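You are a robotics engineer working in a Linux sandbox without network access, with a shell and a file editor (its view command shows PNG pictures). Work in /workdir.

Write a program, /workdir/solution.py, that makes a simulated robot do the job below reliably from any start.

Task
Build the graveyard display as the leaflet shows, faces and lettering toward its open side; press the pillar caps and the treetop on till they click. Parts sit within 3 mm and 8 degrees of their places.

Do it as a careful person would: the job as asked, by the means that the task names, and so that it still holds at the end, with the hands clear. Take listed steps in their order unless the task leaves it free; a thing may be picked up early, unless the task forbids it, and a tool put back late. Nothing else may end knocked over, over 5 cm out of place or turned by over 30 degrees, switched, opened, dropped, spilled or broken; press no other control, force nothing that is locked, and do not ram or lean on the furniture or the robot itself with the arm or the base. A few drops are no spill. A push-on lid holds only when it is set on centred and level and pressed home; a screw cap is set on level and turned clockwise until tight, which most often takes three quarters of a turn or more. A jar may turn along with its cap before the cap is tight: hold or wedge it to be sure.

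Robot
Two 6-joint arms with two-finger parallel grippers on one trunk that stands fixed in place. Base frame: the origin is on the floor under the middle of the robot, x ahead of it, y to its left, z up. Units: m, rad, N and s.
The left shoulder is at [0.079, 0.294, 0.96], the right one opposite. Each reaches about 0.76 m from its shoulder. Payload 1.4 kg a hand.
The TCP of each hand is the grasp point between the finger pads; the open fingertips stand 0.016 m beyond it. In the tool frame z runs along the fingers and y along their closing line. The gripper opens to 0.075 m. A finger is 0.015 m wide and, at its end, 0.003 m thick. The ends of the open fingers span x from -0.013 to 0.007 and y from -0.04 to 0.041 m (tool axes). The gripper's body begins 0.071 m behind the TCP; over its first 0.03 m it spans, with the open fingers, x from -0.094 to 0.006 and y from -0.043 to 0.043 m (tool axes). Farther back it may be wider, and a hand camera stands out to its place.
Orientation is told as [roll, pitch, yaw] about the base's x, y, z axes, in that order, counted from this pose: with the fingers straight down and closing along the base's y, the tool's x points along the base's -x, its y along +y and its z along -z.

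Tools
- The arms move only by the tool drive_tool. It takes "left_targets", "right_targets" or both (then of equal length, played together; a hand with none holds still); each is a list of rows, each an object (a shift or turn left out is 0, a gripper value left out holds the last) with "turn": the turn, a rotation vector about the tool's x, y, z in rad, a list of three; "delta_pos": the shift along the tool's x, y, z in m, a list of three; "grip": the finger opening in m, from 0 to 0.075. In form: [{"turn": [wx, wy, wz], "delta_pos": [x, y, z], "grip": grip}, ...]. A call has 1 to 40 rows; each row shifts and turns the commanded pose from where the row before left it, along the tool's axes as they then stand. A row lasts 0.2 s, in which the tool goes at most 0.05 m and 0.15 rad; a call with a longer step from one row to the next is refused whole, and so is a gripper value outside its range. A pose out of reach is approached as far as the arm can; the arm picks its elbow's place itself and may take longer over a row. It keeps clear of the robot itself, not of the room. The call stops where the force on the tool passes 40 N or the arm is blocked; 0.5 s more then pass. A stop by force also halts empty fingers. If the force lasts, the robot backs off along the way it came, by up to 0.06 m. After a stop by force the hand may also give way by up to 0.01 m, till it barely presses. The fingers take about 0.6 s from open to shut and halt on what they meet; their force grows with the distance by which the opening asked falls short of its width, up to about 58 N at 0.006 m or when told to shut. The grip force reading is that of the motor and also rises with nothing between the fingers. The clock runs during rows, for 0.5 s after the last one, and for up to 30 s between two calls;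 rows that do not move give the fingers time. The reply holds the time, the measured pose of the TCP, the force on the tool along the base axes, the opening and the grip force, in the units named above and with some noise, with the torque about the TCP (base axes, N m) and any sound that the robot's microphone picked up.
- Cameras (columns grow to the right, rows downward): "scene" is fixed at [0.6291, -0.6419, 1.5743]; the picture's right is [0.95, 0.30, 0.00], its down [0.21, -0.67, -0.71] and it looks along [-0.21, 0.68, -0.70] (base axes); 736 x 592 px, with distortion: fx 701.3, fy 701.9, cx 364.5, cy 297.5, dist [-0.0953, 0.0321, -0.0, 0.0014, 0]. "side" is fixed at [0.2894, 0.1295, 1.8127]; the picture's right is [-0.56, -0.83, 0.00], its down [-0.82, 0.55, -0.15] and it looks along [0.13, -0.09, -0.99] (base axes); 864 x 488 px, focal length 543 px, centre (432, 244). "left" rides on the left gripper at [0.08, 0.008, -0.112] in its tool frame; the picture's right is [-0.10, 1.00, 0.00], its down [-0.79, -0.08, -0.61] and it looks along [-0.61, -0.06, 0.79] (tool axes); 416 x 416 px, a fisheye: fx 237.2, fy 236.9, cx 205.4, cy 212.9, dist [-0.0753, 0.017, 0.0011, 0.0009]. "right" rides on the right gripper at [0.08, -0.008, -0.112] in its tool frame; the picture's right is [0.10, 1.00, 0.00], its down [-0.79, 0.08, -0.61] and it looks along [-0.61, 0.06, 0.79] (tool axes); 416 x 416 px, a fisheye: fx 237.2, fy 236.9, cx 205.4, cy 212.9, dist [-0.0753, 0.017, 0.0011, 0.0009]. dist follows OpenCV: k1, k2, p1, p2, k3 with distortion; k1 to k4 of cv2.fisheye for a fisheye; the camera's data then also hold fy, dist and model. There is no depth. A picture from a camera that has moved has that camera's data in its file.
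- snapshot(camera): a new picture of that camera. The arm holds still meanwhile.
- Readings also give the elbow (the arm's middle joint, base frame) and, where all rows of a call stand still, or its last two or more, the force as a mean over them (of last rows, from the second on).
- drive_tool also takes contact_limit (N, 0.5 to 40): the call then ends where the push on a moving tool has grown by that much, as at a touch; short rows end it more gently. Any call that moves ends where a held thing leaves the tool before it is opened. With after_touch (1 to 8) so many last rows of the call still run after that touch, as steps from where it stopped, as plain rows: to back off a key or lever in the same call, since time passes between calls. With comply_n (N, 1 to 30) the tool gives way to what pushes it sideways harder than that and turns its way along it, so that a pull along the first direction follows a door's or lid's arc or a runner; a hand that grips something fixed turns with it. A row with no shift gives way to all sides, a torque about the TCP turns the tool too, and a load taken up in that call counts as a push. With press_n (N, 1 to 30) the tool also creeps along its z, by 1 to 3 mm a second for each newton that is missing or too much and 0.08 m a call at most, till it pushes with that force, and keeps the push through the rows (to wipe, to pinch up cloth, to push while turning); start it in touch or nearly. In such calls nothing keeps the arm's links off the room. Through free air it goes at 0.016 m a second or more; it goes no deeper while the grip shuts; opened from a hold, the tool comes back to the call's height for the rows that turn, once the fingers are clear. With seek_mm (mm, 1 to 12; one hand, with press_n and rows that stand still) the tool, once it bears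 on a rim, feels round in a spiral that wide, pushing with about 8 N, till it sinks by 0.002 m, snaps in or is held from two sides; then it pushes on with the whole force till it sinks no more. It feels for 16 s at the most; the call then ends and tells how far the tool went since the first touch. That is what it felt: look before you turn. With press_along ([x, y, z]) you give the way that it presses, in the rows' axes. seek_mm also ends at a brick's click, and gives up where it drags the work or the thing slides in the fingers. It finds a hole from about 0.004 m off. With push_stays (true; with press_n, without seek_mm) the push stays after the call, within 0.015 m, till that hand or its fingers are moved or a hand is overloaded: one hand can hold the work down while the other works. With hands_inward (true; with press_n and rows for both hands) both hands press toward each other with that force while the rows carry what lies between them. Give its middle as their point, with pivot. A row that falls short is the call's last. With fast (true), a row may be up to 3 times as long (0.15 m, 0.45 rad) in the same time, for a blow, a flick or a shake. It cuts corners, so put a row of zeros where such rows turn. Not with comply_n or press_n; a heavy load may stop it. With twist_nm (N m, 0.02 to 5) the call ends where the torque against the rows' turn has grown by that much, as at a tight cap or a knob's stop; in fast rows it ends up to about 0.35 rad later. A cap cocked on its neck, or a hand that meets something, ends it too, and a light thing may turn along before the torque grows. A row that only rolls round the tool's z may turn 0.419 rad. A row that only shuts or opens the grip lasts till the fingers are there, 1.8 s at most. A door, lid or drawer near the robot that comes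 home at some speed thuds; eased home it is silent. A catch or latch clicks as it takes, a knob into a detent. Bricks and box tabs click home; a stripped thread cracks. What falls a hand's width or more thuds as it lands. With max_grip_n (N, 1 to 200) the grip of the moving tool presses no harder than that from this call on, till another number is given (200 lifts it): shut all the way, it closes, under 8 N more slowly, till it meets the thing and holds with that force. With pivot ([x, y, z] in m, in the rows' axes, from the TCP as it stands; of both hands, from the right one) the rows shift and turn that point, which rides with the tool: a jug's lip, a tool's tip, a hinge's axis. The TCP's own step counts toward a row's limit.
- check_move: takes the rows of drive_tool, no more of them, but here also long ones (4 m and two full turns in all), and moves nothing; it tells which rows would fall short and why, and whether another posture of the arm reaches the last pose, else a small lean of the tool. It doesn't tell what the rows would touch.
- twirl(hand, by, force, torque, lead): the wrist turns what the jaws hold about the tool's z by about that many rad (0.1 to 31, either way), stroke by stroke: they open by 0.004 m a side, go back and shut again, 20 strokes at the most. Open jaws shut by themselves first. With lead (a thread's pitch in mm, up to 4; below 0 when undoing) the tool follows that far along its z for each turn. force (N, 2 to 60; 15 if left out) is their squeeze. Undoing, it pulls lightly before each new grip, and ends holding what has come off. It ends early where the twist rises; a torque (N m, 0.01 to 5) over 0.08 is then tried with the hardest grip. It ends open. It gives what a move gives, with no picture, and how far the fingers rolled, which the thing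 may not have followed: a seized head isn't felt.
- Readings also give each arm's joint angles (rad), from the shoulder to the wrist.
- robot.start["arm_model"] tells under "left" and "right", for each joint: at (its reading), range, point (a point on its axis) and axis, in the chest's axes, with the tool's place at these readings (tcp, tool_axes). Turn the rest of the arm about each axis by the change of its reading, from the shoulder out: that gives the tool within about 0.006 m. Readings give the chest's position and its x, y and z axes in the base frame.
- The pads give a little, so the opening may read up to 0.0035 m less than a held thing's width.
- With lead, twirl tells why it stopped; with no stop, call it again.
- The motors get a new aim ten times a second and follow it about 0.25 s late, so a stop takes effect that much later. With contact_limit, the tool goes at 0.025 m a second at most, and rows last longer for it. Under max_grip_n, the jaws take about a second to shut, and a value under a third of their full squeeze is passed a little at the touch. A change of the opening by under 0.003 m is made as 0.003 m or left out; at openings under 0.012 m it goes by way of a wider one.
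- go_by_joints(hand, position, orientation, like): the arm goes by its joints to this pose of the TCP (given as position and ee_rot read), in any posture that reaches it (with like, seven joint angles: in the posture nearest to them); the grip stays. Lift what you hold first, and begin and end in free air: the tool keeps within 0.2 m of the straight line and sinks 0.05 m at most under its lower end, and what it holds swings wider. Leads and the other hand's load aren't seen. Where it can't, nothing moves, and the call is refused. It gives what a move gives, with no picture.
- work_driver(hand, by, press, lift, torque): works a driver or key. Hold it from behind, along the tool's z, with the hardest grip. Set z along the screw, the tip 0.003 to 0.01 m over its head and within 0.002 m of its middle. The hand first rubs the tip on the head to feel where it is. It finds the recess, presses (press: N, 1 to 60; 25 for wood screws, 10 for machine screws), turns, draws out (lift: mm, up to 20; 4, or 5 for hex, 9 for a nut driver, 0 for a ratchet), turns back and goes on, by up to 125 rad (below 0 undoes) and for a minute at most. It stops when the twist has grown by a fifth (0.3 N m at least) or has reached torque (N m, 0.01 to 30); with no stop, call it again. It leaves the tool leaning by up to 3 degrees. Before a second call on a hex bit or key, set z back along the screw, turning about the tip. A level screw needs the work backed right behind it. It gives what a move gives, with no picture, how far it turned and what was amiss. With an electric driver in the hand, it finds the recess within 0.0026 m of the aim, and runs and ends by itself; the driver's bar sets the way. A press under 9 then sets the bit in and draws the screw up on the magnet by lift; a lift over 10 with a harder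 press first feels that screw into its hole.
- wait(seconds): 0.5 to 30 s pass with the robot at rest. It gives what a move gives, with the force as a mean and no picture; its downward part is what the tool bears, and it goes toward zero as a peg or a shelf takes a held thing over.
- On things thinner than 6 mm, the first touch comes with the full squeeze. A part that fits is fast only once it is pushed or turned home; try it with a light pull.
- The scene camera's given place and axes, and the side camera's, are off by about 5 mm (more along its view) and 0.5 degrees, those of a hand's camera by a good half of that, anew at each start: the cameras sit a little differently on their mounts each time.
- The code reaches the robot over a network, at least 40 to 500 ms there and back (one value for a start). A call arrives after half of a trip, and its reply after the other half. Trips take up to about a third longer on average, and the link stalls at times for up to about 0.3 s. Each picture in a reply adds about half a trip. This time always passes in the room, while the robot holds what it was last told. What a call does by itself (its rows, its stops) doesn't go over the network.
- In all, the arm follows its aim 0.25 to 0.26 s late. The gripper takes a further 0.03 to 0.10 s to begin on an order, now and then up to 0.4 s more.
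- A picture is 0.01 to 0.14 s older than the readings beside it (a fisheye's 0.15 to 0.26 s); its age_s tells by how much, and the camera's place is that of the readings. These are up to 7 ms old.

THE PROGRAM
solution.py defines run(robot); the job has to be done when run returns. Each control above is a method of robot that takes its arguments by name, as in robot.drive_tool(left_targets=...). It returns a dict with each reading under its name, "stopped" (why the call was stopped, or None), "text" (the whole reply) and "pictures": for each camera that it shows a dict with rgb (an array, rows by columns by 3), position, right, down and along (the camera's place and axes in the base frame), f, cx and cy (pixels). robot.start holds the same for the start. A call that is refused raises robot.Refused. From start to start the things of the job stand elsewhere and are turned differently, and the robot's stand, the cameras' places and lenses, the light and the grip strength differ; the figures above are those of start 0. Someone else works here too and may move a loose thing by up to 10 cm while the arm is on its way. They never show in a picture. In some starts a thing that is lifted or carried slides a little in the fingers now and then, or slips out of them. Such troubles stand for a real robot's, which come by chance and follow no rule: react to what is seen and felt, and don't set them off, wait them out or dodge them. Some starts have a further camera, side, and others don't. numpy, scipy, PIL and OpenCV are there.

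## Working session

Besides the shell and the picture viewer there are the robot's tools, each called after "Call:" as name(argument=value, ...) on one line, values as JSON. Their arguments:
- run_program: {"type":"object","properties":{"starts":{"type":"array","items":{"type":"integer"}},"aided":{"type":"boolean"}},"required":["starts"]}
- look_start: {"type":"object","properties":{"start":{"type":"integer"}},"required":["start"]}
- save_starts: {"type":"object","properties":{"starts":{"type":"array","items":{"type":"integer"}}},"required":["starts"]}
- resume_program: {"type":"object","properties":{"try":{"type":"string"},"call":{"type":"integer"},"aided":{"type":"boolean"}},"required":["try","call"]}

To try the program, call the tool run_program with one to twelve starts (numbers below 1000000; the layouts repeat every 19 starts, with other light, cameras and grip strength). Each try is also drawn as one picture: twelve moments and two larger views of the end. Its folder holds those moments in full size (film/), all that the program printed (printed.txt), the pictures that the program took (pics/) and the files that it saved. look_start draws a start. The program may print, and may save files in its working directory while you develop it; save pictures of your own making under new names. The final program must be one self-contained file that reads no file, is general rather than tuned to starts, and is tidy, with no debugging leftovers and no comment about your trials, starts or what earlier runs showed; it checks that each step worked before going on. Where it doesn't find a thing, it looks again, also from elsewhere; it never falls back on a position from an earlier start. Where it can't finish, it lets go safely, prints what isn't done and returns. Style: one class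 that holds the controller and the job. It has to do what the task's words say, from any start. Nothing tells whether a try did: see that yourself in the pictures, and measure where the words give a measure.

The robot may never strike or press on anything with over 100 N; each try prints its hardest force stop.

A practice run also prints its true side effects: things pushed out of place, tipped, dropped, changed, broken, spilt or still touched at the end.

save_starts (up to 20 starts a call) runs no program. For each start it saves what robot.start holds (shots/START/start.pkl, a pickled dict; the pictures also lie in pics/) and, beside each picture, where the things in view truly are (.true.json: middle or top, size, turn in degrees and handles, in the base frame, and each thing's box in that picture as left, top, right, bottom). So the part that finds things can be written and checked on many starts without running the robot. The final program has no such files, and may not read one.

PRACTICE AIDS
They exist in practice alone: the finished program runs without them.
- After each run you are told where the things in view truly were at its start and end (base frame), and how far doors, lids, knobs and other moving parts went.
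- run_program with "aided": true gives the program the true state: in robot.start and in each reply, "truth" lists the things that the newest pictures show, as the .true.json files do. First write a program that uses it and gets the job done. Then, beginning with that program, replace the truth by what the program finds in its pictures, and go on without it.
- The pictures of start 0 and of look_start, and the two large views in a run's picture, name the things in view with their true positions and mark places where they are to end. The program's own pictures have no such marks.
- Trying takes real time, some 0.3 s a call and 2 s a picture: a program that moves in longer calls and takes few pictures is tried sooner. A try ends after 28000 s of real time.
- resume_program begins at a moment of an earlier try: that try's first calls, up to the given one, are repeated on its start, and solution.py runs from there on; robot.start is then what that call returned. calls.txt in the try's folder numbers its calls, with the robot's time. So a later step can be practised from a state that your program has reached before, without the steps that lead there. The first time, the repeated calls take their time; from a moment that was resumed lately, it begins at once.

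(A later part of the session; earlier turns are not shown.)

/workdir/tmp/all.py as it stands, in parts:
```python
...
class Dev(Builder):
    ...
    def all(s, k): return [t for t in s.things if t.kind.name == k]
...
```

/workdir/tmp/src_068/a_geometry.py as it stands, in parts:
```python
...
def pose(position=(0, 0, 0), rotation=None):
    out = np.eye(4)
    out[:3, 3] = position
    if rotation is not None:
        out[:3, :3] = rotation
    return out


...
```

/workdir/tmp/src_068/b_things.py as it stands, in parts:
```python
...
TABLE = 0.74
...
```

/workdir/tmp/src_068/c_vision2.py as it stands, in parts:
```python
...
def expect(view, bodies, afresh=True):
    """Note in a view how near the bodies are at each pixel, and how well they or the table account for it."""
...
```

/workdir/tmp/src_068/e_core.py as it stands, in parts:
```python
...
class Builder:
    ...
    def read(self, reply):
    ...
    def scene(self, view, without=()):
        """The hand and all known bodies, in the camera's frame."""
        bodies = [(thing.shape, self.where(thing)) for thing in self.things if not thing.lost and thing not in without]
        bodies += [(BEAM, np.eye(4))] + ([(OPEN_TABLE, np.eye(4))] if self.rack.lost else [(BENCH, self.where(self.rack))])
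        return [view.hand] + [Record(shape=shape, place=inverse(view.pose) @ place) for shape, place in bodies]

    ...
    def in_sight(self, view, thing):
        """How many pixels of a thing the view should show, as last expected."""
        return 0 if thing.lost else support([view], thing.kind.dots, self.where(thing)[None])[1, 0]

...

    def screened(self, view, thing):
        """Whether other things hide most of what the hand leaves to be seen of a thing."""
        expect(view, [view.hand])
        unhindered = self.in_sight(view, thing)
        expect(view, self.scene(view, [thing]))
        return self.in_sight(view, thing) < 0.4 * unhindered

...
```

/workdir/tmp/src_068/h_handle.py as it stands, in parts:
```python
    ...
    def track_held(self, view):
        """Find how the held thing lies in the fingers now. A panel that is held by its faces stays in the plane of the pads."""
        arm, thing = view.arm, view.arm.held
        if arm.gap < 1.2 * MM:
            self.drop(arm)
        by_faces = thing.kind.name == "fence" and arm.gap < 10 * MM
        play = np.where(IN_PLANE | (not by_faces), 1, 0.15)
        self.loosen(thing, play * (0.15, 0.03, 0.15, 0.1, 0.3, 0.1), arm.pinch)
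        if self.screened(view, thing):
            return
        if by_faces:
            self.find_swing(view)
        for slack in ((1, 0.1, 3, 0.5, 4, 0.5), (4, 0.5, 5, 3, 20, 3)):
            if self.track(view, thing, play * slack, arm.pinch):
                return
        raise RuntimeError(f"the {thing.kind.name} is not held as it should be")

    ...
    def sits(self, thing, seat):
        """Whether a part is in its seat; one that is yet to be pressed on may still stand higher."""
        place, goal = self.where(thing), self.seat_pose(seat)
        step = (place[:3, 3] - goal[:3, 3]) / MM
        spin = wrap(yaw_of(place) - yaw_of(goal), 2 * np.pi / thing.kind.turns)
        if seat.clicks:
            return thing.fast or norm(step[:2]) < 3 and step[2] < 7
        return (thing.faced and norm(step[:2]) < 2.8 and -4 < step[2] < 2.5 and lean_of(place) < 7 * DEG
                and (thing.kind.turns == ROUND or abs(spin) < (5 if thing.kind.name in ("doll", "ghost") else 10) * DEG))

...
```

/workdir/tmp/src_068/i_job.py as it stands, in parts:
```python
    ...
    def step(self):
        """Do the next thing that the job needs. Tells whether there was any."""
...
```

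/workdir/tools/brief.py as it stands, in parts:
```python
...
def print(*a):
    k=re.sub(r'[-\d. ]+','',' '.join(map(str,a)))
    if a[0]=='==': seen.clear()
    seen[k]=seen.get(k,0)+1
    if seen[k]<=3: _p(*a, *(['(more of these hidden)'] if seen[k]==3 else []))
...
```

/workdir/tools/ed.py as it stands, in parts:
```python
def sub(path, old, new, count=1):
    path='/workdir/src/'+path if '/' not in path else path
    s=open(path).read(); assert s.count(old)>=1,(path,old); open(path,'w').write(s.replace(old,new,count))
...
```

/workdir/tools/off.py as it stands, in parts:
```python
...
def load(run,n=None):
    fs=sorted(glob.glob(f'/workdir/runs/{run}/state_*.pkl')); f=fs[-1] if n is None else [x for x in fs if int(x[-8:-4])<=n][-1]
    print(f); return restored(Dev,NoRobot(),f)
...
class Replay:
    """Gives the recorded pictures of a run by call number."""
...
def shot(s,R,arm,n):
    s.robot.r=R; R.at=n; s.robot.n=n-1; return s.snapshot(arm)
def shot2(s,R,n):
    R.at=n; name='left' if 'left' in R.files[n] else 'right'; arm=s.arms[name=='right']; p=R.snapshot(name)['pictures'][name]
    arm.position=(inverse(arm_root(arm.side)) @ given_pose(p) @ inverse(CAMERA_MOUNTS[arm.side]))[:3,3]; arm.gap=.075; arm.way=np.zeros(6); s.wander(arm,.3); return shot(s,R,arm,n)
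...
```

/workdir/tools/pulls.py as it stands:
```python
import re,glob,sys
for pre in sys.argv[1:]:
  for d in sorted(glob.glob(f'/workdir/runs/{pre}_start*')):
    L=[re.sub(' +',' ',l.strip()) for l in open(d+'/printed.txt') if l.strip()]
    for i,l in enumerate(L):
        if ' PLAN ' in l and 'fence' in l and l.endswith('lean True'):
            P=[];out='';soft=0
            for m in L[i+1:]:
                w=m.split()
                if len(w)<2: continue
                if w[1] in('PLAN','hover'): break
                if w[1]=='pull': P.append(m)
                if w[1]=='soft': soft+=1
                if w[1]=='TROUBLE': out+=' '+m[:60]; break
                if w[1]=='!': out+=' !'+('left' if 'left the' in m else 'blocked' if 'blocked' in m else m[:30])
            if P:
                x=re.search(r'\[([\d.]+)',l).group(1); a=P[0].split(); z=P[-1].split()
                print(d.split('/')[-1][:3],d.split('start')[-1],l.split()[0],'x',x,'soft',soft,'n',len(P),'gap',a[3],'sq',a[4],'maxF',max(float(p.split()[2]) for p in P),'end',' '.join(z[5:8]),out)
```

View /workdir/tmp/a.png

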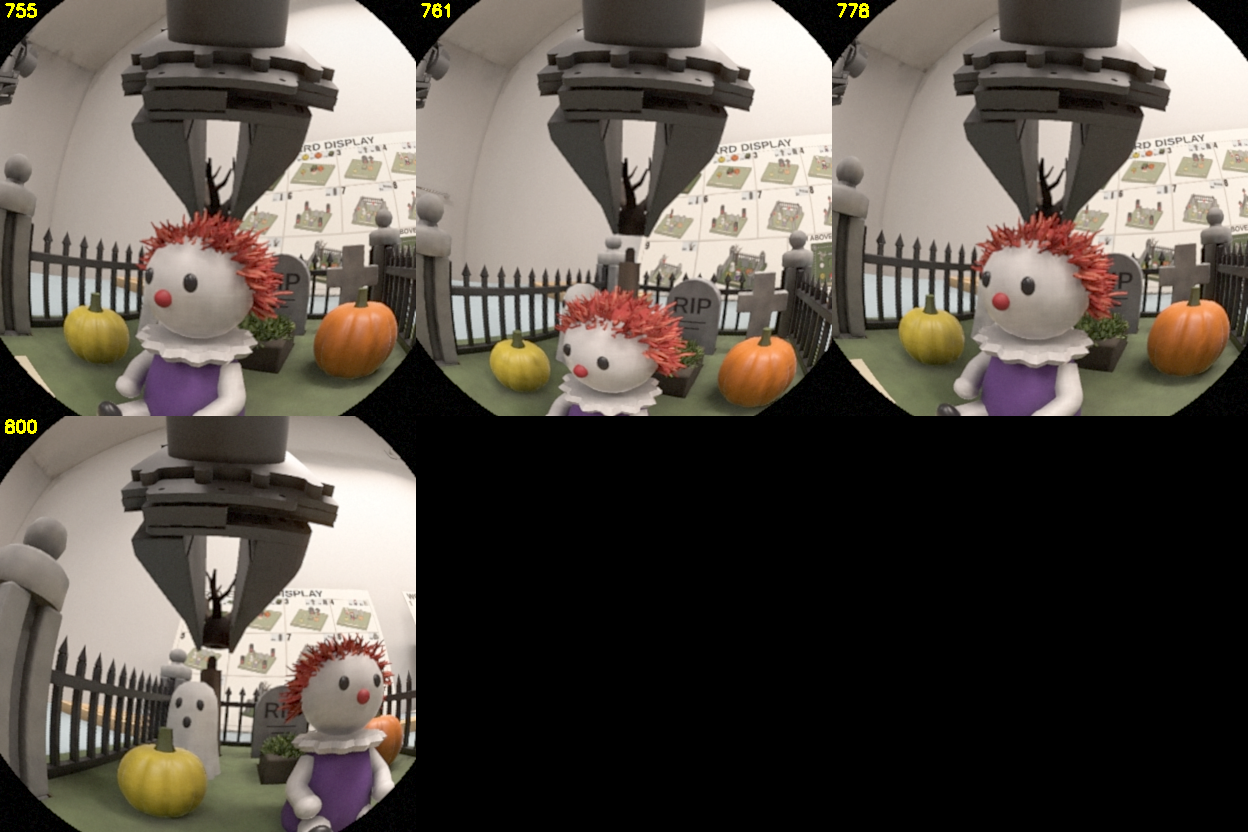

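```bash
cd /workdir; cat > tmp/t308.py <<'E'
exec(open('/workdir/tools/off.py').read())
import io,contextlib
os.chdir('/workdir/tmp')
for run,ns in (('068_start313',(755,778)),('066_start303',None)):
    R=Replay(run)
    if ns is None: ns=[int(l.split()[0]) for l in open(f'/workdir/runs/{run}/printed.txt') if 'TROUBLE the treetop is not held' in l]
    for n in ns:
        s=load(run,n+1); s.pics=False; v=shot2(s,R,n); v.arm.gap=.016; v=shot(s,R,v.arm,n); t=s.all('treetop')[0]
        expect(v,[v.hand]); a=s.in_sight(v,t); expect(v,s.scene(v,[t])); print(run,n,t.parent is v.arm,a,s.in_sight(v,t)/a, v.pose[2,3]-TABLE)
E
python tmp/t308.py | grep -v state_; python tools/pulls.py 066 068 | cut -c1-150
```

```text
068_start313 755 True 1736.469590306282 0.6479212119784281 0.054242552024202584
068_start313 778 True 1746.0554678440094 0.7346143719394842 0.054905715197783866
066_start303 592 True 1617.0646007061005 0.518683684124703 0.05060521337480295
066 300 357 x 603.0 soft 0 n 4 gap 3.00 sq 57.00 maxF 4.6 end [6.8 -1.9 15.1 
066 300 387 x 641.3 soft 0 n 6 gap 3.40 sq 56.90 maxF 6.0 end [13.3 -4.5 24.4 
066 300 419 x 679.6 soft 1 n 13 gap 5.30 sq 32.90 maxF 7.4 end [16.8 -3.6 36.6  !blocked
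066 301 412 x 590.0 soft 0 n 5 gap 2.90 sq 54.50 maxF 5.3 end [9.0 -0.8 17.1 
066 302 433 x 587.3 soft 0 n 4 gap 3.00 sq 59.80 maxF 4.6 end [7.3 -0.1 16.8 
066 302 461 x 625.6 soft 0 n 7 gap 3.30 sq 59.60 maxF 6.7 end [18.8 0.3 29.8 
066 303 425 x 585.9 soft 0 n 5 gap 3.10 sq 50.90 maxF 5.3 end [6.0 -0.9 18.5 
066 304 431 x 602.0 soft 0 n 4 gap 3.00 sq 58.10 maxF 4.6 end [5.2 -0.3 13.5 
066 304 464 x 640.1 soft 0 n 5 gap 3.30 sq 58.70 maxF 5.3 end [14.0 -1.1 25.1 
066 308 411 x 590.1 soft 0 n 5 gap 2.90 sq 58.50 maxF 5.3 end [11.0 0.6 19.6 
066 309 575 x 595.1 soft 0 n 4 gap 3.00 sq 55.10 maxF 4.6 end [6.9 -1.8 13.3 
066 309 612 x 633.2 soft 0 n 7 gap 3.30 sq 55.10 maxF 6.7 end [20.8 -3.5 33.1 
066 310 452 x 609.4 soft 0 n 4 gap 2.90 sq 50.40 maxF 4.6 end [10.4 -0.1 19.7 
066 310 486 x 647.7 soft 1 n 9 gap 4.60 sq 14.80 maxF 6.0 end [3.8 0.2 14.1 
066 311 548 x 491.2 soft 1 n 13 gap 5.40 sq 25.30 maxF 6.7 end [11.5 12.0 38.0 
066 311 650 x 464.1 soft 0 n 5 gap 3.40 sq 50.40 maxF 5.3 end [9.9 9.5 25.5 
068 312 384 x 595.3 soft 0 n 4 gap 3.00 sq 60.20 maxF 4.6 end [6.6 -0.1 13.7 
068 312 415 x 633.5 soft 0 n 5 gap 3.50 sq 59.50 maxF 5.3 end [15.9 -0.0 21.6 
068 313 473 x 609.2 soft 0 n 3 gap 2.90 sq 58.90 maxF 3.9 end [4.8 -2.7 15.9 
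068 313 499 x 685.5 soft 1 n 11 gap 5.40 sq 31.20 maxF 9.5 end [48.6 -8.4 85.5  !blocked !blocked !blocked !blocked
068 313 536 x 647.1 soft 0 n 8 gap 4.50 sq 59.00 maxF 7.4 end [21.0 -5.9 42.1 
068 314 419 x 608.7 soft 0 n 6 gap 3.30 sq 55.30 maxF 6.0 end [8.7 -4.8 26.6 
068 314 472 x 685.0 soft 1 n 15 gap 5.80 sq 27.60 maxF 7.4 end [18.2 -2.8 40.3 
068 314 510 x 646.8 soft 1 n 12 gap 4.50 sq 16.30 maxF 6.2 end [11.5 -2.4 23.1 
068 315 389 x 596.6 soft 0 n 5 gap 3.10 sq 56.30 maxF 5.3 end [13.8 -1.7 27.3 
068 315 417 x 634.8 soft 0 n 7 gap 3.40 sq 56.40 maxF 6.7 end [18.4 -1.9 30.6 
068 318 362 x 616.0 soft 0 n 6 gap 3.50 sq 52.70 maxF 6.0 end [10.1 -1.3 15.4 
068 318 414 x 692.3 soft 1 n 15 gap 5.70 sq 26.00 maxF 7.4 end [21.8 -1.6 48.5 
068 318 456 x 653.9 soft 1 n 14 gap 4.60 sq 13.40 maxF 5.5 end [-4.2 -1.6 13.3 
068 319 351 x 603.4 soft 0 n 4 gap 3.00 sq 56.60 maxF 4.6 end [7.2 -2.3 16.5 
068 319 379 x 641.7 soft 0 n 6 gap 3.40 sq 56.60 maxF 6.0 end [16.2 -6.5 34.5 
068 319 410 x 679.8 soft 1 n 12 gap 5.10 sq 34.00 maxF 6.0 end [17.5 -5.0 36.5 
068 320 403 x 587.3 soft 0 n 6 gap 3.10 sq 53.90 maxF 6.0 end [13.1 -1.1 23.9 
068 321 409 x 589.0 soft 0 n 5 gap 3.00 sq 59.60 maxF 5.3 end [9.1 0.4 21.7 
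068 321 444 x 627.1 soft 0 n 5 gap 2.90 sq 60.40 maxF 5.3 end [15.0 0.6 26.6 
068 322 418 x 585.8 soft 0 n 6 gap 2.90 sq 51.20 maxF 6.0 end [13.8 -1.7 26.9 
068 323 399 x 601.9 soft 0 n 4 gap 2.90 sq 58.10 maxF 4.6 end [7.6 -0.8 18.0 
068 323 429 x 640.1 soft 1 n 10 gap 4.60 sq 23.00 maxF 8.8 end [32.0 -2.8 46.8 
```

```bash
cd /workdir; PYTHONPATH=tools python - <<'E'
from ed import *
sub('src/e_core.py','''    def screened(self, view, thing):
        """Whether other things hide most of what the hand leaves to be seen of a thing."""''','''    def screened(self, view, thing, share=0.4):
        """Whether other things leave less than a share of what the hand leaves to be seen of a thing."""''')
sub('src/e_core.py','return self.in_sight(view, thing) < 0.4 * unhindered','return self.in_sight(view, thing) < share * unhindered')
sub('src/h_handle.py','''        raise RuntimeError(f"the {thing.kind.name} is not held as it should be")''','''        if not self.screened(view, thing, 0.8):
            raise RuntimeError(f"the {thing.kind.name} is not held as it should be")''')
sub('src/h_handle.py','-4 < step[2] < 2.5','-7 < step[2] < 2.5')
E
rm -rf tmp/src_069; cp -r src tmp/src_069; tools/mk.sh tmp/main.py
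```

```text
(no output)
```

Call:
run_program(starts=[324,325,326,327,328,329,330,331,332,333,334,335])

```text
start 324: the program ran to its end; ended at 1299 s after 539 calls; force stops 0; side effects: none; picture: runs/069_start324/film.png
truly, at the start (base frame, m): display plinth middle [0.456, 0.021, 0.753], turned -91.0 degrees; stone pillar middle [0.563, 0.245, 0.772], turned 86.0 degrees; stone pillar middle [0.279, 0.262, 0.772], turned -115.0 degrees; stone pillar middle [0.284, 0.193, 0.772], turned 37.0 degrees; stone pillar middle [0.339, 0.22, 0.772], turned 169.0 degrees; fence panel middle [0.535, 0.205, 0.766], turned -90.0 degrees; fence panel middle [0.497, 0.205, 0.766], turned -90.0 degrees; fence panel middle [0.459, 0.205, 0.766], turned -90.0 degrees; headstone middle [0.567, -0.131, 0.767], turned 146.0 degrees; stone cross middle [0.5, -0.191, 0.773], turned -90.0 degrees; tree trunk middle [0.5, -0.245, 0.78], turned -90.0 degrees; moss mound middle [0.275, -0.075, 0.753], turned -167.0 degrees; orange model pumpkin middle [0.354, -0.195, 0.755], turned -104.0 degrees; yellow model pumpkin middle [0.636, -0.271, 0.752], turned 127.0 degrees; model ghost middle [0.391, -0.1, 0.76], turned 51.0 degrees; tiny doll middle [0.3, -0.212, 0.762], turned 9.0 degrees
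truly, at the end (base frame, m): display plinth middle [0.457, 0.021, 0.753], turned -91.0 degrees; stone pillar middle [0.387, -0.046, 0.776], turned 89.0 degrees; stone pillar middle [0.39, 0.09, 0.776], turned 89.0 degrees; stone pillar middle [0.523, -0.048, 0.776], turned -91.0 degrees; stone pillar middle [0.526, 0.088, 0.776], turned -91.0 degrees; fence panel middle [0.456, -0.047, 0.778], turned -1.0 degrees; fence panel middle [0.459, 0.089, 0.778], turned -1.0 degrees; fence panel middle [0.525, 0.02, 0.778], turned -91.0 degrees; headstone middle [0.495, 0.017, 0.771], turned -91.0 degrees; stone cross middle [0.494, -0.021, 0.773], turned -91.0 degrees; tree trunk middle [0.494, 0.056, 0.779], turned -51.0 degrees; moss mound middle [0.461, 0.017, 0.757], turned -91.0 degrees; orange model pumpkin middle [0.45, -0.02, 0.771], turned -68.0 degrees; yellow model pumpkin middle [0.416, 0.058, 0.768], turned 178.0 degrees; model ghost middle [0.456, 0.059, 0.776], turned -89.0 degrees; tiny doll middle [0.408, 0.016, 0.778], turned -91.0 degrees

start 325: the program ran to its end; ended at 1321 s after 588 calls; force stops 0; side effects: none; picture: runs/069_start325/film.png
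truly, at the start (base frame, m): display plinth middle [0.498, 0.115, 0.753], turned -92.0 degrees; stone pillar middle [0.278, 0.394, 0.772], turned 77.0 degrees; stone pillar middle [0.293, 0.256, 0.772], turned 135.0 degrees; stone pillar middle [0.368, 0.201, 0.772], turned -70.0 degrees; stone pillar middle [0.356, 0.293, 0.772], turned 171.0 degrees; fence panel middle [0.535, 0.305, 0.766], turned -90.0 degrees; fence panel middle [0.497, 0.305, 0.766], turned -90.0 degrees; fence panel middle [0.459, 0.305, 0.766], turned -90.0 degrees; headstone middle [0.546, -0.015, 0.745], turned -30.0 degrees; stone cross middle [0.5, -0.091, 0.773], turned -90.0 degrees; tree trunk middle [0.5, -0.145, 0.78], turned -90.0 degrees; moss mound middle [0.307, 0.011, 0.753], turned -82.0 degrees; orange model pumpkin middle [0.304, 0.173, 0.755], turned -43.0 degrees; yellow model pumpkin middle [0.308, 0.062, 0.752], turned -43.0 degrees; model ghost middle [0.361, 0.032, 0.76], turned 139.0 degrees; tiny doll middle [0.287, -0.097, 0.762], turned 135.0 degrees
truly, at the end (base frame, m): display plinth middle [0.473, 0.131, 0.753], turned -91.0 degrees; stone pillar middle [0.543, 0.197, 0.776], turned 88.0 degrees; stone pillar middle [0.403, 0.065, 0.776], turned 89.0 degrees; stone pillar middle [0.539, 0.062, 0.776], turned -1.0 degrees; stone pillar middle [0.406, 0.201, 0.776], turned -2.0 degrees; fence panel middle [0.471, 0.064, 0.778], turned -1.0 degrees; fence panel middle [0.474, 0.2, 0.778], turned -2.0 degrees; fence panel middle [0.541, 0.129, 0.778], turned -92.0 degrees; headstone middle [0.511, 0.126, 0.771], turned -91.0 degrees; stone cross middle [0.51, 0.088, 0.773], turned -92.0 degrees; tree trunk middle [0.51, 0.167, 0.779], turned -59.0 degrees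; moss mound middle [0.476, 0.128, 0.757], turned -92.0 degrees; orange model pumpkin middle [0.465, 0.091, 0.771], turned 98.0 degrees; yellow model pumpkin middle [0.431, 0.169, 0.768], turned 100.0 degrees; model ghost middle [0.471, 0.17, 0.776], turned -89.0 degrees; tiny doll middle [0.424, 0.126, 0.778], turned -93.0 degrees

start 326: the program ran to its end; ended at 1443 s after 572 calls; force stops 0; side effects: none; picture: runs/069_start326/film.png
truly, at the start (base frame, m): display plinth middle [0.494, 0.046, 0.753], turned -89.0 degrees; stone pillar middle [0.405, 0.186, 0.772], turned -5.0 degrees; stone pillar middle [0.285, 0.21, 0.772], turned -171.0 degrees; stone pillar middle [0.321, 0.288, 0.772], turned -166.0 degrees; stone pillar middle [0.267, 0.292, 0.772], turned 152.0 degrees; fence panel middle [0.535, 0.255, 0.766], turned -90.0 degrees; fence panel middle [0.497, 0.255, 0.766], turned -90.0 degrees; fence panel middle [0.459, 0.255, 0.766], turned -90.0 degrees; headstone middle [0.425, -0.131, 0.767], turned 92.0 degrees; stone cross middle [0.5, -0.141, 0.773], turned -90.0 degrees; tree trunk middle [0.5, -0.195, 0.78], turned -90.0 degrees; moss mound middle [0.274, -0.113, 0.753], turned -52.0 degrees; orange model pumpkin middle [0.325, -0.113, 0.755], turned -89.0 degrees; yellow model pumpkin middle [0.403, -0.198, 0.752], turned -156.0 degrees; model ghost middle [0.368, -0.076, 0.76], turned -90.0 degrees; tiny doll middle [0.572, -0.122, 0.762], turned -49.0 degrees
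truly, at the end (base frame, m): display plinth middle [0.494, 0.046, 0.753], turned -89.0 degrees; stone pillar middle [0.561, 0.115, 0.776], turned 1.0 degrees; stone pillar middle [0.563, -0.022, 0.776], turned 91.0 degrees; stone pillar middle [0.425, 0.113, 0.776], turned -179.0 degrees; stone pillar middle [0.427, -0.023, 0.776], turned 0.0 degrees; fence panel middle [0.495, -0.023, 0.778], turned 0.0 degrees; fence panel middle [0.493, 0.114, 0.778], turned 1.0 degrees; fence panel middle [0.562, 0.046, 0.778], turned -89.0 degrees; headstone middle [0.533, 0.042, 0.771], turned -89.0 degrees; stone cross middle [0.533, 0.005, 0.773], turned -90.0 degrees; tree trunk middle [0.53, 0.082, 0.779], turned -58.0 degrees; moss mound middle [0.498, 0.042, 0.757], turned 90.0 degrees; orange model pumpkin middle [0.489, 0.005, 0.771], turned 115.0 degrees; yellow model pumpkin middle [0.453, 0.082, 0.768], turned -119.0 degrees; model ghost middle [0.492, 0.084, 0.776], turned -90.0 degrees; tiny doll middle [0.446, 0.04, 0.778], turned -89.0 degrees

start 327: the program ran to its end; ended at 1184 s after 603 calls; force stops 0; side effects: none; picture: runs/069_start327/film.png
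truly, at the start (base frame, m): display plinth middle [0.52, 0.167, 0.753], turned -92.0 degrees; stone pillar middle [0.385, 0.191, 0.772], turned 154.0 degrees; stone pillar middle [0.327, 0.304, 0.772], turned -155.0 degrees; stone pillar middle [0.44, 0.357, 0.772], turned -11.0 degrees; stone pillar middle [0.617, 0.284, 0.772], turned -142.0 degrees; fence panel middle [0.585, 0.355, 0.766], turned -90.0 degrees; fence panel middle [0.547, 0.355, 0.766], turned -90.0 degrees; fence panel middle [0.509, 0.355, 0.766], turned -90.0 degrees; headstone middle [0.495, 0.009, 0.767], turned 91.0 degrees; stone cross middle [0.55, -0.041, 0.773], turned -90.0 degrees; tree trunk middle [0.55, -0.095, 0.78], turned -90.0 degrees; moss mound middle [0.433, -0.12, 0.753], turned -119.0 degrees; orange model pumpkin middle [0.369, -0.081, 0.755], turned 141.0 degrees; yellow model pumpkin middle [0.345, -0.002, 0.752], turned -145.0 degrees; model ghost middle [0.351, 0.15, 0.76], turned -175.0 degrees; tiny doll middle [0.591, 0.04, 0.762], turned -76.0 degrees
truly, at the end (base frame, m): display plinth middle [0.501, 0.191, 0.753], turned -93.0 degrees; stone pillar middle [0.572, 0.255, 0.776], turned 177.0 degrees; stone pillar middle [0.566, 0.12, 0.776], turned -93.0 degrees; stone pillar middle [0.436, 0.262, 0.776], turned 177.0 degrees; stone pillar middle [0.43, 0.125, 0.776], turned 177.0 degrees; fence panel middle [0.568, 0.188, 0.778], turned 88.0 degrees; fence panel middle [0.498, 0.122, 0.778], turned 178.0 degrees; fence panel middle [0.504, 0.258, 0.778], turned 177.0 degrees; headstone middle [0.539, 0.185, 0.771], turned -93.0 degrees; stone cross middle [0.537, 0.146, 0.773], turned -93.0 degrees; tree trunk middle [0.538, 0.225, 0.779], turned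 -75.0 degrees; moss mound middle [0.505, 0.186, 0.757], turned -93.0 degrees; orange model pumpkin middle [0.493, 0.149, 0.771], turned -174.0 degrees; yellow model pumpkin middle [0.461, 0.228, 0.768], turned 57.0 degrees; model ghost middle [0.501, 0.228, 0.776], turned -91.0 degrees; tiny doll middle [0.452, 0.187, 0.778], turned -91.0 degrees

start 328: the program ran to its end; ended at 1488 s after 689 calls; force stops 0; side effects: none; picture: runs/069_start328/film.png
truly, at the start (base frame, m): display plinth middle [0.589, 0.019, 0.753], turned -84.0 degrees; stone pillar middle [0.446, 0.264, 0.772], turned 17.0 degrees; stone pillar middle [0.463, 0.009, 0.772], turned -19.0 degrees; stone pillar middle [0.461, 0.156, 0.772], turned 29.0 degrees; stone pillar middle [0.429, 0.196, 0.772], turned -172.0 degrees; fence panel middle [0.635, 0.205, 0.766], turned -90.0 degrees; fence panel middle [0.597, 0.205, 0.766], turned -90.0 degrees; fence panel middle [0.559, 0.205, 0.766], turned -90.0 degrees; headstone middle [0.712, -0.264, 0.767], turned -148.0 degrees; stone cross middle [0.6, -0.191, 0.773], turned -90.0 degrees; tree trunk middle [0.6, -0.245, 0.78], turned -90.0 degrees; moss mound middle [0.458, -0.101, 0.753], turned 85.0 degrees; orange model pumpkin middle [0.39, -0.07, 0.755], turned 146.0 degrees; yellow model pumpkin middle [0.485, -0.268, 0.752], turned -168.0 degrees; model ghost middle [0.658, -0.222, 0.76], turned -119.0 degrees; tiny doll middle [0.655, -0.303, 0.762], turned -24.0 degrees
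truly, at the end (base frame, m): display plinth middle [0.445, 0.013, 0.753], turned -83.0 degrees; stone pillar middle [0.521, -0.047, 0.776], turned 7.0 degrees; stone pillar middle [0.386, -0.063, 0.776], turned -83.0 degrees; stone pillar middle [0.369, 0.072, 0.776], turned 7.0 degrees; stone pillar middle [0.504, 0.088, 0.776], turned -173.0 degrees; fence panel middle [0.453, -0.055, 0.778], turned 7.0 degrees; fence panel middle [0.437, 0.081, 0.778], turned 7.0 degrees; fence panel middle [0.513, 0.021, 0.778], turned -83.0 degrees; headstone middle [0.483, 0.013, 0.771], turned -83.0 degrees; stone cross middle [0.488, -0.024, 0.773], turned -83.0 degrees; tree trunk middle [0.477, 0.052, 0.779], turned -59.0 degrees; moss mound middle [0.449, 0.008, 0.757], turned 97.0 degrees; orange model pumpkin middle [0.444, -0.029, 0.771], turned 139.0 degrees; yellow model pumpkin middle [0.399, 0.044, 0.768], turned 42.0 degrees; model ghost middle [0.438, 0.051, 0.776], turned -83.0 degrees; tiny doll middle [0.397, 0.001, 0.778], turned -82.0 degrees

start 329: the program ran to its end; ended at 1514 s after 723 calls; force stops 0; side effects: none; picture: runs/069_start329/film.png
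truly, at the start (base frame, m): display plinth middle [0.574, 0.132, 0.753], turned -89.0 degrees; stone pillar middle [0.425, 0.283, 0.772], turned 27.0 degrees; stone pillar middle [0.457, 0.176, 0.772], turned 67.0 degrees; stone pillar middle [0.706, 0.357, 0.772], turned -50.0 degrees; stone pillar middle [0.458, 0.242, 0.772], turned -128.0 degrees; fence panel middle [0.635, 0.305, 0.766], turned -90.0 degrees; fence panel middle [0.597, 0.305, 0.766], turned -90.0 degrees; fence panel middle [0.559, 0.305, 0.766], turned -90.0 degrees; headstone middle [0.645, -0.223, 0.767], turned -15.0 degrees; stone cross middle [0.6, -0.091, 0.773], turned -90.0 degrees; tree trunk middle [0.6, -0.145, 0.78], turned -90.0 degrees; moss mound middle [0.649, -0.002, 0.753], turned -114.0 degrees; orange model pumpkin middle [0.52, 0.252, 0.755], turned 160.0 degrees; yellow model pumpkin middle [0.476, 0.337, 0.752], turned 94.0 degrees; model ghost middle [0.738, -0.182, 0.76], turned 156.0 degrees; tiny doll middle [0.449, 0.011, 0.762], turned -155.0 degrees
truly, at the end (base frame, m): display plinth middle [0.443, 0.138, 0.753], turned -88.0 degrees; stone pillar middle [0.513, 0.072, 0.776], turned 2.0 degrees; stone pillar middle [0.508, 0.208, 0.776], turned 92.0 degrees; stone pillar middle [0.377, 0.067, 0.776], turned -178.0 degrees; stone pillar middle [0.372, 0.204, 0.776], turned 92.0 degrees; fence panel middle [0.445, 0.069, 0.778], turned -178.0 degrees; fence panel middle [0.441, 0.206, 0.778], turned -178.0 degrees; fence panel middle [0.511, 0.14, 0.778], turned 92.0 degrees; headstone middle [0.48, 0.135, 0.771], turned -88.0 degrees; stone cross middle [0.482, 0.097, 0.773], turned -88.0 degrees; tree trunk middle [0.478, 0.175, 0.779], turned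 -57.0 degrees; moss mound middle [0.447, 0.134, 0.757], turned -88.0 degrees; orange model pumpkin middle [0.439, 0.096, 0.771], turned 133.0 degrees; yellow model pumpkin middle [0.4, 0.172, 0.768], turned 63.0 degrees; model ghost middle [0.439, 0.175, 0.776], turned -89.0 degrees; tiny doll middle [0.394, 0.13, 0.778], turned -88.0 degrees

start 330: the program ran to its end; ended at 1706 s after 833 calls; force stops 0; side effects: none; picture: runs/069_start330/film.png
truly, at the start (base frame, m): display plinth middle [0.609, 0.001, 0.753], turned -40.0 degrees; stone pillar middle [0.35, 0.056, 0.772], turned 129.0 degrees; stone pillar middle [0.537, 0.31, 0.772], turned -75.0 degrees; stone pillar middle [0.496, -0.08, 0.772], turned -39.0 degrees; stone pillar middle [0.377, 0.105, 0.772], turned 14.0 degrees; fence panel middle [0.516, 0.17, 0.766], turned -45.0 degrees; fence panel middle [0.489, 0.143, 0.766], turned -45.0 degrees; fence panel middle [0.462, 0.116, 0.766], turned -45.0 degrees; headstone middle [0.564, 0.166, 0.767], turned 111.0 degrees; stone cross middle [0.771, -0.135, 0.773], turned -45.0 degrees; tree trunk middle [0.81, -0.173, 0.78], turned -45.0 degrees; moss mound middle [0.427, -0.088, 0.753], turned -79.0 degrees; orange model pumpkin middle [0.559, -0.238, 0.755], turned 52.0 degrees; yellow model pumpkin middle [0.621, -0.224, 0.752], turned 99.0 degrees; model ghost middle [0.448, 0.022, 0.76], turned 160.0 degrees; tiny doll middle [0.581, -0.19, 0.762], turned 87.0 degrees
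truly, at the end (base frame, m): display plinth middle [0.493, -0.09, 0.753], turned -40.0 degrees; stone pillar middle [0.485, 0.006, 0.776], turned 140.0 degrees; stone pillar middle [0.501, -0.185, 0.776], turned -130.0 degrees; stone pillar middle [0.397, -0.097, 0.776], turned -40.0 degrees; stone pillar middle [0.589, -0.082, 0.776], turned -40.0 degrees; fence panel middle [0.545, -0.133, 0.778], turned -131.0 degrees; fence panel middle [0.441, -0.047, 0.778], turned -131.0 degrees; fence panel middle [0.537, -0.039, 0.778], turned -40.0 degrees; headstone middle [0.521, -0.064, 0.771], turned -40.0 degrees; stone cross middle [0.55, -0.088, 0.773], turned -39.0 degrees; tree trunk middle [0.489, -0.039, 0.779], turned -19.0 degrees; moss mound middle [0.498, -0.089, 0.757], turned 140.0 degrees; orange model pumpkin middle [0.521, -0.121, 0.771], turned -95.0 degrees; yellow model pumpkin middle [0.439, -0.098, 0.768], turned 143.0 degrees; model ghost middle [0.463, -0.067, 0.776], turned -42.0 degrees; tiny doll middle [0.466, -0.13, 0.778], turned -38.0 degrees

start 331: the program ran to its end; ended at 1339 s after 611 calls; force stops 0; side effects: none; picture: runs/069_start331/film.png
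truly, at the start (base frame, m): display plinth middle [0.595, 0.121, 0.753], turned -93.0 degrees; stone pillar middle [0.419, 0.39, 0.772], turned 149.0 degrees; stone pillar middle [0.5, 0.363, 0.772], turned -5.0 degrees; stone pillar middle [0.464, 0.301, 0.772], turned -54.0 degrees; stone pillar middle [0.396, 0.236, 0.772], turned 110.0 degrees; fence panel middle [0.635, 0.305, 0.766], turned -90.0 degrees; fence panel middle [0.597, 0.305, 0.766], turned -90.0 degrees; fence panel middle [0.559, 0.305, 0.766], turned -90.0 degrees; headstone middle [0.454, -0.126, 0.767], turned -126.0 degrees; stone cross middle [0.6, -0.091, 0.773], turned -90.0 degrees; tree trunk middle [0.6, -0.145, 0.78], turned -90.0 degrees; moss mound middle [0.431, -0.07, 0.753], turned 176.0 degrees; orange model pumpkin middle [0.39, -0.019, 0.755], turned 92.0 degrees; yellow model pumpkin middle [0.468, 0.127, 0.752], turned -55.0 degrees; model ghost middle [0.543, 0.0, 0.76], turned -116.0 degrees; tiny doll middle [0.494, -0.02, 0.762], turned -154.0 degrees
truly, at the end (base frame, m): display plinth middle [0.451, 0.127, 0.753], turned -91.0 degrees; stone pillar middle [0.518, 0.058, 0.776], turned 179.0 degrees; stone pillar middle [0.382, 0.061, 0.776], turned -1.0 degrees; stone pillar middle [0.384, 0.196, 0.776], turned -91.0 degrees; stone pillar middle [0.52, 0.194, 0.776], turned 89.0 degrees; fence panel middle [0.45, 0.06, 0.778], turned 179.0 degrees; fence panel middle [0.451, 0.195, 0.778], turned 179.0 degrees; fence panel middle [0.519, 0.127, 0.778], turned 89.0 degrees; headstone middle [0.489, 0.123, 0.771], turned -90.0 degrees; stone cross middle [0.489, 0.085, 0.773], turned -91.0 degrees; tree trunk middle [0.488, 0.163, 0.779], turned -43.0 degrees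; moss mound middle [0.456, 0.124, 0.757], turned 89.0 degrees; orange model pumpkin middle [0.445, 0.086, 0.771], turned 110.0 degrees; yellow model pumpkin middle [0.41, 0.164, 0.768], turned -68.0 degrees; model ghost middle [0.45, 0.165, 0.776], turned -91.0 degrees; tiny doll middle [0.403, 0.122, 0.778], turned -90.0 degrees

start 332: the program ran to its end; ended at 1711 s after 693 calls; force stops 0; side effects: none; picture: runs/069_start332/film.png
truly, at the start (base frame, m): display plinth middle [0.615, 0.004, 0.753], turned -85.0 degrees; stone pillar middle [0.442, 0.208, 0.772], turned 154.0 degrees; stone pillar middle [0.534, 0.183, 0.772], turned 24.0 degrees; stone pillar middle [0.804, 0.235, 0.772], turned 28.0 degrees; stone pillar middle [0.491, 0.225, 0.772], turned -103.0 degrees; fence panel middle [0.685, 0.205, 0.766], turned -90.0 degrees; fence panel middle [0.647, 0.205, 0.766], turned -90.0 degrees; fence panel middle [0.609, 0.205, 0.766], turned -90.0 degrees; headstone middle [0.492, 0.065, 0.767], turned -175.0 degrees; stone cross middle [0.65, -0.191, 0.773], turned -90.0 degrees; tree trunk middle [0.65, -0.245, 0.78], turned -90.0 degrees; moss mound middle [0.531, -0.196, 0.753], turned -41.0 degrees; orange model pumpkin middle [0.438, -0.261, 0.755], turned -95.0 degrees; yellow model pumpkin middle [0.439, -0.032, 0.752], turned -13.0 degrees; model ghost middle [0.493, -0.012, 0.76], turned 170.0 degrees; tiny doll middle [0.569, -0.251, 0.762], turned -30.0 degrees
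truly, at the end (base frame, m): display plinth middle [0.487, 0.009, 0.753], turned -83.0 degrees; stone pillar middle [0.547, 0.084, 0.776], turned -173.0 degrees; stone pillar middle [0.411, 0.068, 0.776], turned 7.0 degrees; stone pillar middle [0.428, -0.066, 0.776], turned 7.0 degrees; stone pillar middle [0.563, -0.051, 0.776], turned -83.0 degrees; fence panel middle [0.478, 0.076, 0.778], turned 7.0 degrees; fence panel middle [0.496, -0.059, 0.778], turned 6.0 degrees; fence panel middle [0.554, 0.016, 0.778], turned -83.0 degrees; headstone middle [0.525, 0.009, 0.771], turned -83.0 degrees; stone cross middle [0.53, -0.028, 0.773], turned -83.0 degrees; tree trunk middle [0.519, 0.049, 0.779], turned -60.0 degrees; moss mound middle [0.491, 0.005, 0.757], turned 96.0 degrees; orange model pumpkin middle [0.486, -0.032, 0.771], turned 105.0 degrees; yellow model pumpkin middle [0.441, 0.04, 0.768], turned 169.0 degrees; model ghost middle [0.48, 0.046, 0.776], turned -79.0 degrees; tiny doll middle [0.44, -0.002, 0.778], turned -85.0 degrees

start 333: the program ran to its end; ended at 1388 s after 682 calls; force stops 0; side effects: none; picture: runs/069_start333/film.png
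truly, at the start (base frame, m): display plinth middle [0.645, 0.046, 0.753], turned -95.0 degrees; stone pillar middle [0.464, 0.19, 0.772], turned 2.0 degrees; stone pillar middle [0.523, 0.325, 0.772], turned 10.0 degrees; stone pillar middle [0.55, 0.267, 0.772], turned 120.0 degrees; stone pillar middle [0.525, 0.167, 0.772], turned -103.0 degrees; fence panel middle [0.685, 0.255, 0.766], turned -90.0 degrees; fence panel middle [0.647, 0.255, 0.766], turned -90.0 degrees; fence panel middle [0.609, 0.255, 0.766], turned -90.0 degrees; headstone middle [0.413, 0.189, 0.767], turned -87.0 degrees; stone cross middle [0.65, -0.141, 0.773], turned -90.0 degrees; tree trunk middle [0.65, -0.195, 0.78], turned -90.0 degrees; moss mound middle [0.472, 0.119, 0.753], turned 68.0 degrees; orange model pumpkin middle [0.528, -0.189, 0.755], turned -29.0 degrees; yellow model pumpkin middle [0.529, -0.086, 0.752], turned -163.0 degrees; model ghost middle [0.528, -0.136, 0.76], turned 107.0 degrees; tiny doll middle [0.71, -0.094, 0.762], turned -59.0 degrees
truly, at the end (base frame, m): display plinth middle [0.486, 0.052, 0.753], turned -91.0 degrees; stone pillar middle [0.556, 0.119, 0.776], turned -1.0 degrees; stone pillar middle [0.553, -0.017, 0.776], turned -1.0 degrees; stone pillar middle [0.417, -0.014, 0.776], turned 89.0 degrees; stone pillar middle [0.42, 0.121, 0.776], turned 89.0 degrees; fence panel middle [0.487, 0.12, 0.778], turned -1.0 degrees; fence panel middle [0.485, -0.016, 0.778], turned -1.0 degrees; fence panel middle [0.554, 0.051, 0.778], turned -91.0 degrees; headstone middle [0.524, 0.047, 0.771], turned -92.0 degrees; stone cross middle [0.524, 0.01, 0.773], turned -92.0 degrees; tree trunk middle [0.524, 0.088, 0.779], turned -44.0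 degrees; moss mound middle [0.49, 0.048, 0.757], turned 88.0 degrees; orange model pumpkin middle [0.48, 0.011, 0.771], turned 20.0 degrees; yellow model pumpkin middle [0.446, 0.089, 0.768], turned -122.0 degrees; model ghost middle [0.485, 0.091, 0.776], turned -91.0 degrees; tiny doll middle [0.438, 0.047, 0.778], turned -91.0 degrees

start 334: the program ran to its end; ended at 1358 s after 637 calls; force stops 0; side effects: none; picture: runs/069_start334/film.png
truly, at the start (base frame, m): display plinth middle [0.545, 0.077, 0.753], turned -97.0 degrees; stone pillar middle [0.444, 0.347, 0.772], turned 5.0 degrees; stone pillar middle [0.454, 0.225, 0.772], turned 66.0 degrees; stone pillar middle [0.375, 0.27, 0.772], turned 3.0 degrees; stone pillar middle [0.676, 0.336, 0.772], turned 88.0 degrees; fence panel middle [0.635, 0.255, 0.766], turned -90.0 degrees; fence panel middle [0.597, 0.255, 0.766], turned -90.0 degrees; fence panel middle [0.559, 0.255, 0.766], turned -90.0 degrees; headstone middle [0.483, -0.145, 0.767], turned -160.0 degrees; stone cross middle [0.6, -0.141, 0.773], turned -90.0 degrees; tree trunk middle [0.6, -0.195, 0.78], turned -90.0 degrees; moss mound middle [0.664, -0.06, 0.753], turned 73.0 degrees; orange model pumpkin middle [0.398, 0.046, 0.755], turned 96.0 degrees; yellow model pumpkin middle [0.385, 0.112, 0.752], turned 1.0 degrees; model ghost middle [0.411, -0.134, 0.76], turned 99.0 degrees; tiny doll middle [0.668, -0.181, 0.762], turned 165.0 degrees
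truly, at the end (base frame, m): display plinth middle [0.451, 0.04, 0.753], turned -94.0 degrees; stone pillar middle [0.524, 0.102, 0.776], turned -4.0 degrees; stone pillar middle [0.514, -0.033, 0.776], turned 86.0 degrees; stone pillar middle [0.388, 0.113, 0.776], turned -4.0 degrees; stone pillar middle [0.378, -0.022, 0.776], turned -4.0 degrees; fence panel middle [0.445, -0.027, 0.778], turned -5.0 degrees; fence panel middle [0.456, 0.107, 0.778], turned -5.0 degrees; fence panel middle [0.519, 0.035, 0.778], turned -94.0 degrees; headstone middle [0.489, 0.033, 0.771], turned -94.0 degrees; stone cross middle [0.486, -0.004, 0.773], turned -94.0 degrees; tree trunk middle [0.49, 0.073, 0.779], turned -72.0 degrees; moss mound middle [0.455, 0.036, 0.757], turned 86.0 degrees; orange model pumpkin middle [0.442, -0.001, 0.771], turned -99.0 degrees; yellow model pumpkin middle [0.412, 0.079, 0.768], turned -162.0 degrees; model ghost middle [0.452, 0.078, 0.776], turned -92.0 degrees; tiny doll middle [0.402, 0.038, 0.778], turned -92.0 degrees

start 335: the program ran to its end; ended at 1401 s after 606 calls; force stops 0; side effects: none; picture: runs/069_start335/film.png
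truly, at the start (base frame, m): display plinth middle [0.452, 0.124, 0.753], turned -89.0 degrees; stone pillar middle [0.404, 0.416, 0.772], turned 75.0 degrees; stone pillar middle [0.309, 0.263, 0.772], turned -4.0 degrees; stone pillar middle [0.606, 0.354, 0.772], turned -170.0 degrees; stone pillar middle [0.35, 0.243, 0.772], turned 163.0 degrees; fence panel middle [0.535, 0.305, 0.766], turned -90.0 degrees; fence panel middle [0.497, 0.305, 0.766], turned -90.0 degrees; fence panel middle [0.459, 0.305, 0.766], turned -90.0 degrees; headstone middle [0.521, -0.247, 0.767], turned 119.0 degrees; stone cross middle [0.5, -0.091, 0.773], turned -90.0 degrees; tree trunk middle [0.5, -0.145, 0.78], turned -90.0 degrees; moss mound middle [0.573, 0.123, 0.753], turned -12.0 degrees; orange model pumpkin middle [0.377, -0.045, 0.755], turned 12.0 degrees; yellow model pumpkin middle [0.571, 0.043, 0.752], turned -152.0 degrees; model ghost middle [0.304, -0.001, 0.76], turned -12.0 degrees; tiny doll middle [0.314, 0.182, 0.762], turned -76.0 degrees
truly, at the end (base frame, m): display plinth middle [0.452, 0.124, 0.753], turned -89.0 degrees; stone pillar middle [0.519, 0.193, 0.776], turned 91.0 degrees; stone pillar middle [0.383, 0.191, 0.776], turned 1.0 degrees; stone pillar middle [0.385, 0.055, 0.776], turned 91.0 degrees; stone pillar middle [0.521, 0.057, 0.776], turned 91.0 degrees; fence panel middle [0.453, 0.056, 0.778], turned -179.0 degrees; fence panel middle [0.451, 0.192, 0.778], turned -179.0 degrees; fence panel middle [0.521, 0.124, 0.778], turned 91.0 degrees; headstone middle [0.49, 0.12, 0.771], turned -88.0 degrees; stone cross middle [0.491, 0.082, 0.773], turned -88.0 degrees; tree trunk middle [0.488, 0.16, 0.779], turned -56.0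 degrees; moss mound middle [0.457, 0.12, 0.757], turned -89.0 degrees; orange model pumpkin middle [0.447, 0.082, 0.771], turned -151.0 degrees; yellow model pumpkin middle [0.41, 0.159, 0.768], turned -117.0 degrees; model ghost middle [0.45, 0.162, 0.776], turned -91.0 degrees; tiny doll middle [0.404, 0.117, 0.778], turned -90.0 degrees
```

```bash
cd /workdir; python tools/brief.py 069 0 | grep -v "is built" | cut -c1-130; for r in runs/069_start3*; do echo -n "$(grep -c "snap" $r/printed.txt)/$(grep -c 'is built' $r/printed.txt) "; done; python tools/ends.py 069 2
```

```text
== 069_start324
   539 END t 1298.4 cpu 114 real 1096 mem 265 plans 20
== 069_start325
   588 END t 1321.0 cpu 121 real 1141 mem 246 plans 23
== 069_start326
   572 END t 1442.5 cpu 124 real 1182 mem 249 plans 22
== 069_start327
   603 END t 1184.4 cpu 108 real 1047 mem 248 plans 21
== 069_start328
   689 END t 1487.6 cpu 130 real 1236 mem 248 plans 25
== 069_start329
   723 END t 1514.3 cpu 124 real 1314 mem 254 plans 27
== 069_start330
158 PLAN t346 cross [777.1 -139.5] right cost 7.1 to cross tilts 70 66 w12 z54 lean False
   229 TROUBLE the cross does not go in 
230 PLAN t456 aside cross [549.0 -90.8] right cost 4.1 to [395.4 18.5] tilts 65 65 w12 z53 lean False
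   236 TROUBLE the cross is not where it was 
   239 GAP cap [412.1 74.5 740.0] -572/647 
   1 832 PLACED trunk [0.1 -0.1 0.2 8.9 -1.3 -0.3] False 4 4
   833 END t 1706.0 cpu 163 real 1427 mem 246 plans 33
== 069_start331
   611 END t 1338.6 cpu 105 real 1120 mem 245 plans 24
== 069_start332
375 PLAN t920 front right pillar [806.2 229.2] left cost 10.2 to [442.2 -178.8] tilts 70 70 w25 z54 lean True
   377 TROUBLE there is no room for the hand 
379 PLAN t933 front right pillar [805.0 226.7] left cost 9.9 to [442.3 -178.7] tilts 70 70 w25 z54 lean True
   381 TROUBLE there is no room for the hand 
456 PLAN t1106 left fence [687.2 200.2] left cost 7.8 to left fence tilts 32 20 w4 z39 lean True
   468 ! stopped in row 5 (left hand): the arm was blocked; the commanded pose is now the measured one ['stopped in row 5 (left ha
   469 ! stopped in row 5 (left hand): the arm was blocked; the commanded pose is now the measured one ['stopped in row 5 (left ha
489 PLAN t1178 right fence [649.0 200.4] left cost 4.7 to right fence tilts 44 40 w4 z39 lean True
   494 TROUBLE the fingers do not get to the fence 
   693 END t 1710.6 cpu 155 real 1398 mem 250 plans 32
== 069_start333
442 PLAN t894 left fence [685.4 241.1] left cost 7.8 to left fence tilts 32 20 w4 z39 lean True
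   456 ! stopped in row 5 (left hand): the arm was blocked; the commanded pose is now the measured one ['stopped in row 5 (left ha
   682 END t 1388.2 cpu 115 real 1165 mem 254 plans 27
== 069_start334
   637 END t 1358.1 cpu 109 real 1146 mem 246 plans 25
== 069_start335
511 PLAN t1142 front right cap [243.5 74.8] left cost 5.3 to [362.0 273.3] tilts 20 20 w23 z7 lean False
   513 TROUBLE there is no room for the hand 
515 PLAN t1152 front right cap [232.6 88.3] left cost 7.8 to [362.1 273.3] tilts 25 20 w23 z7 lean False
   517 TROUBLE there is no room for the hand 
   606 END t 1401.1 cpu 122 real 1197 mem 254 plans 24
5/1 5/1 5/1 5/1 5/1 5/1 5/1 5/1 5/1 5/1 5/1 5/1 
```

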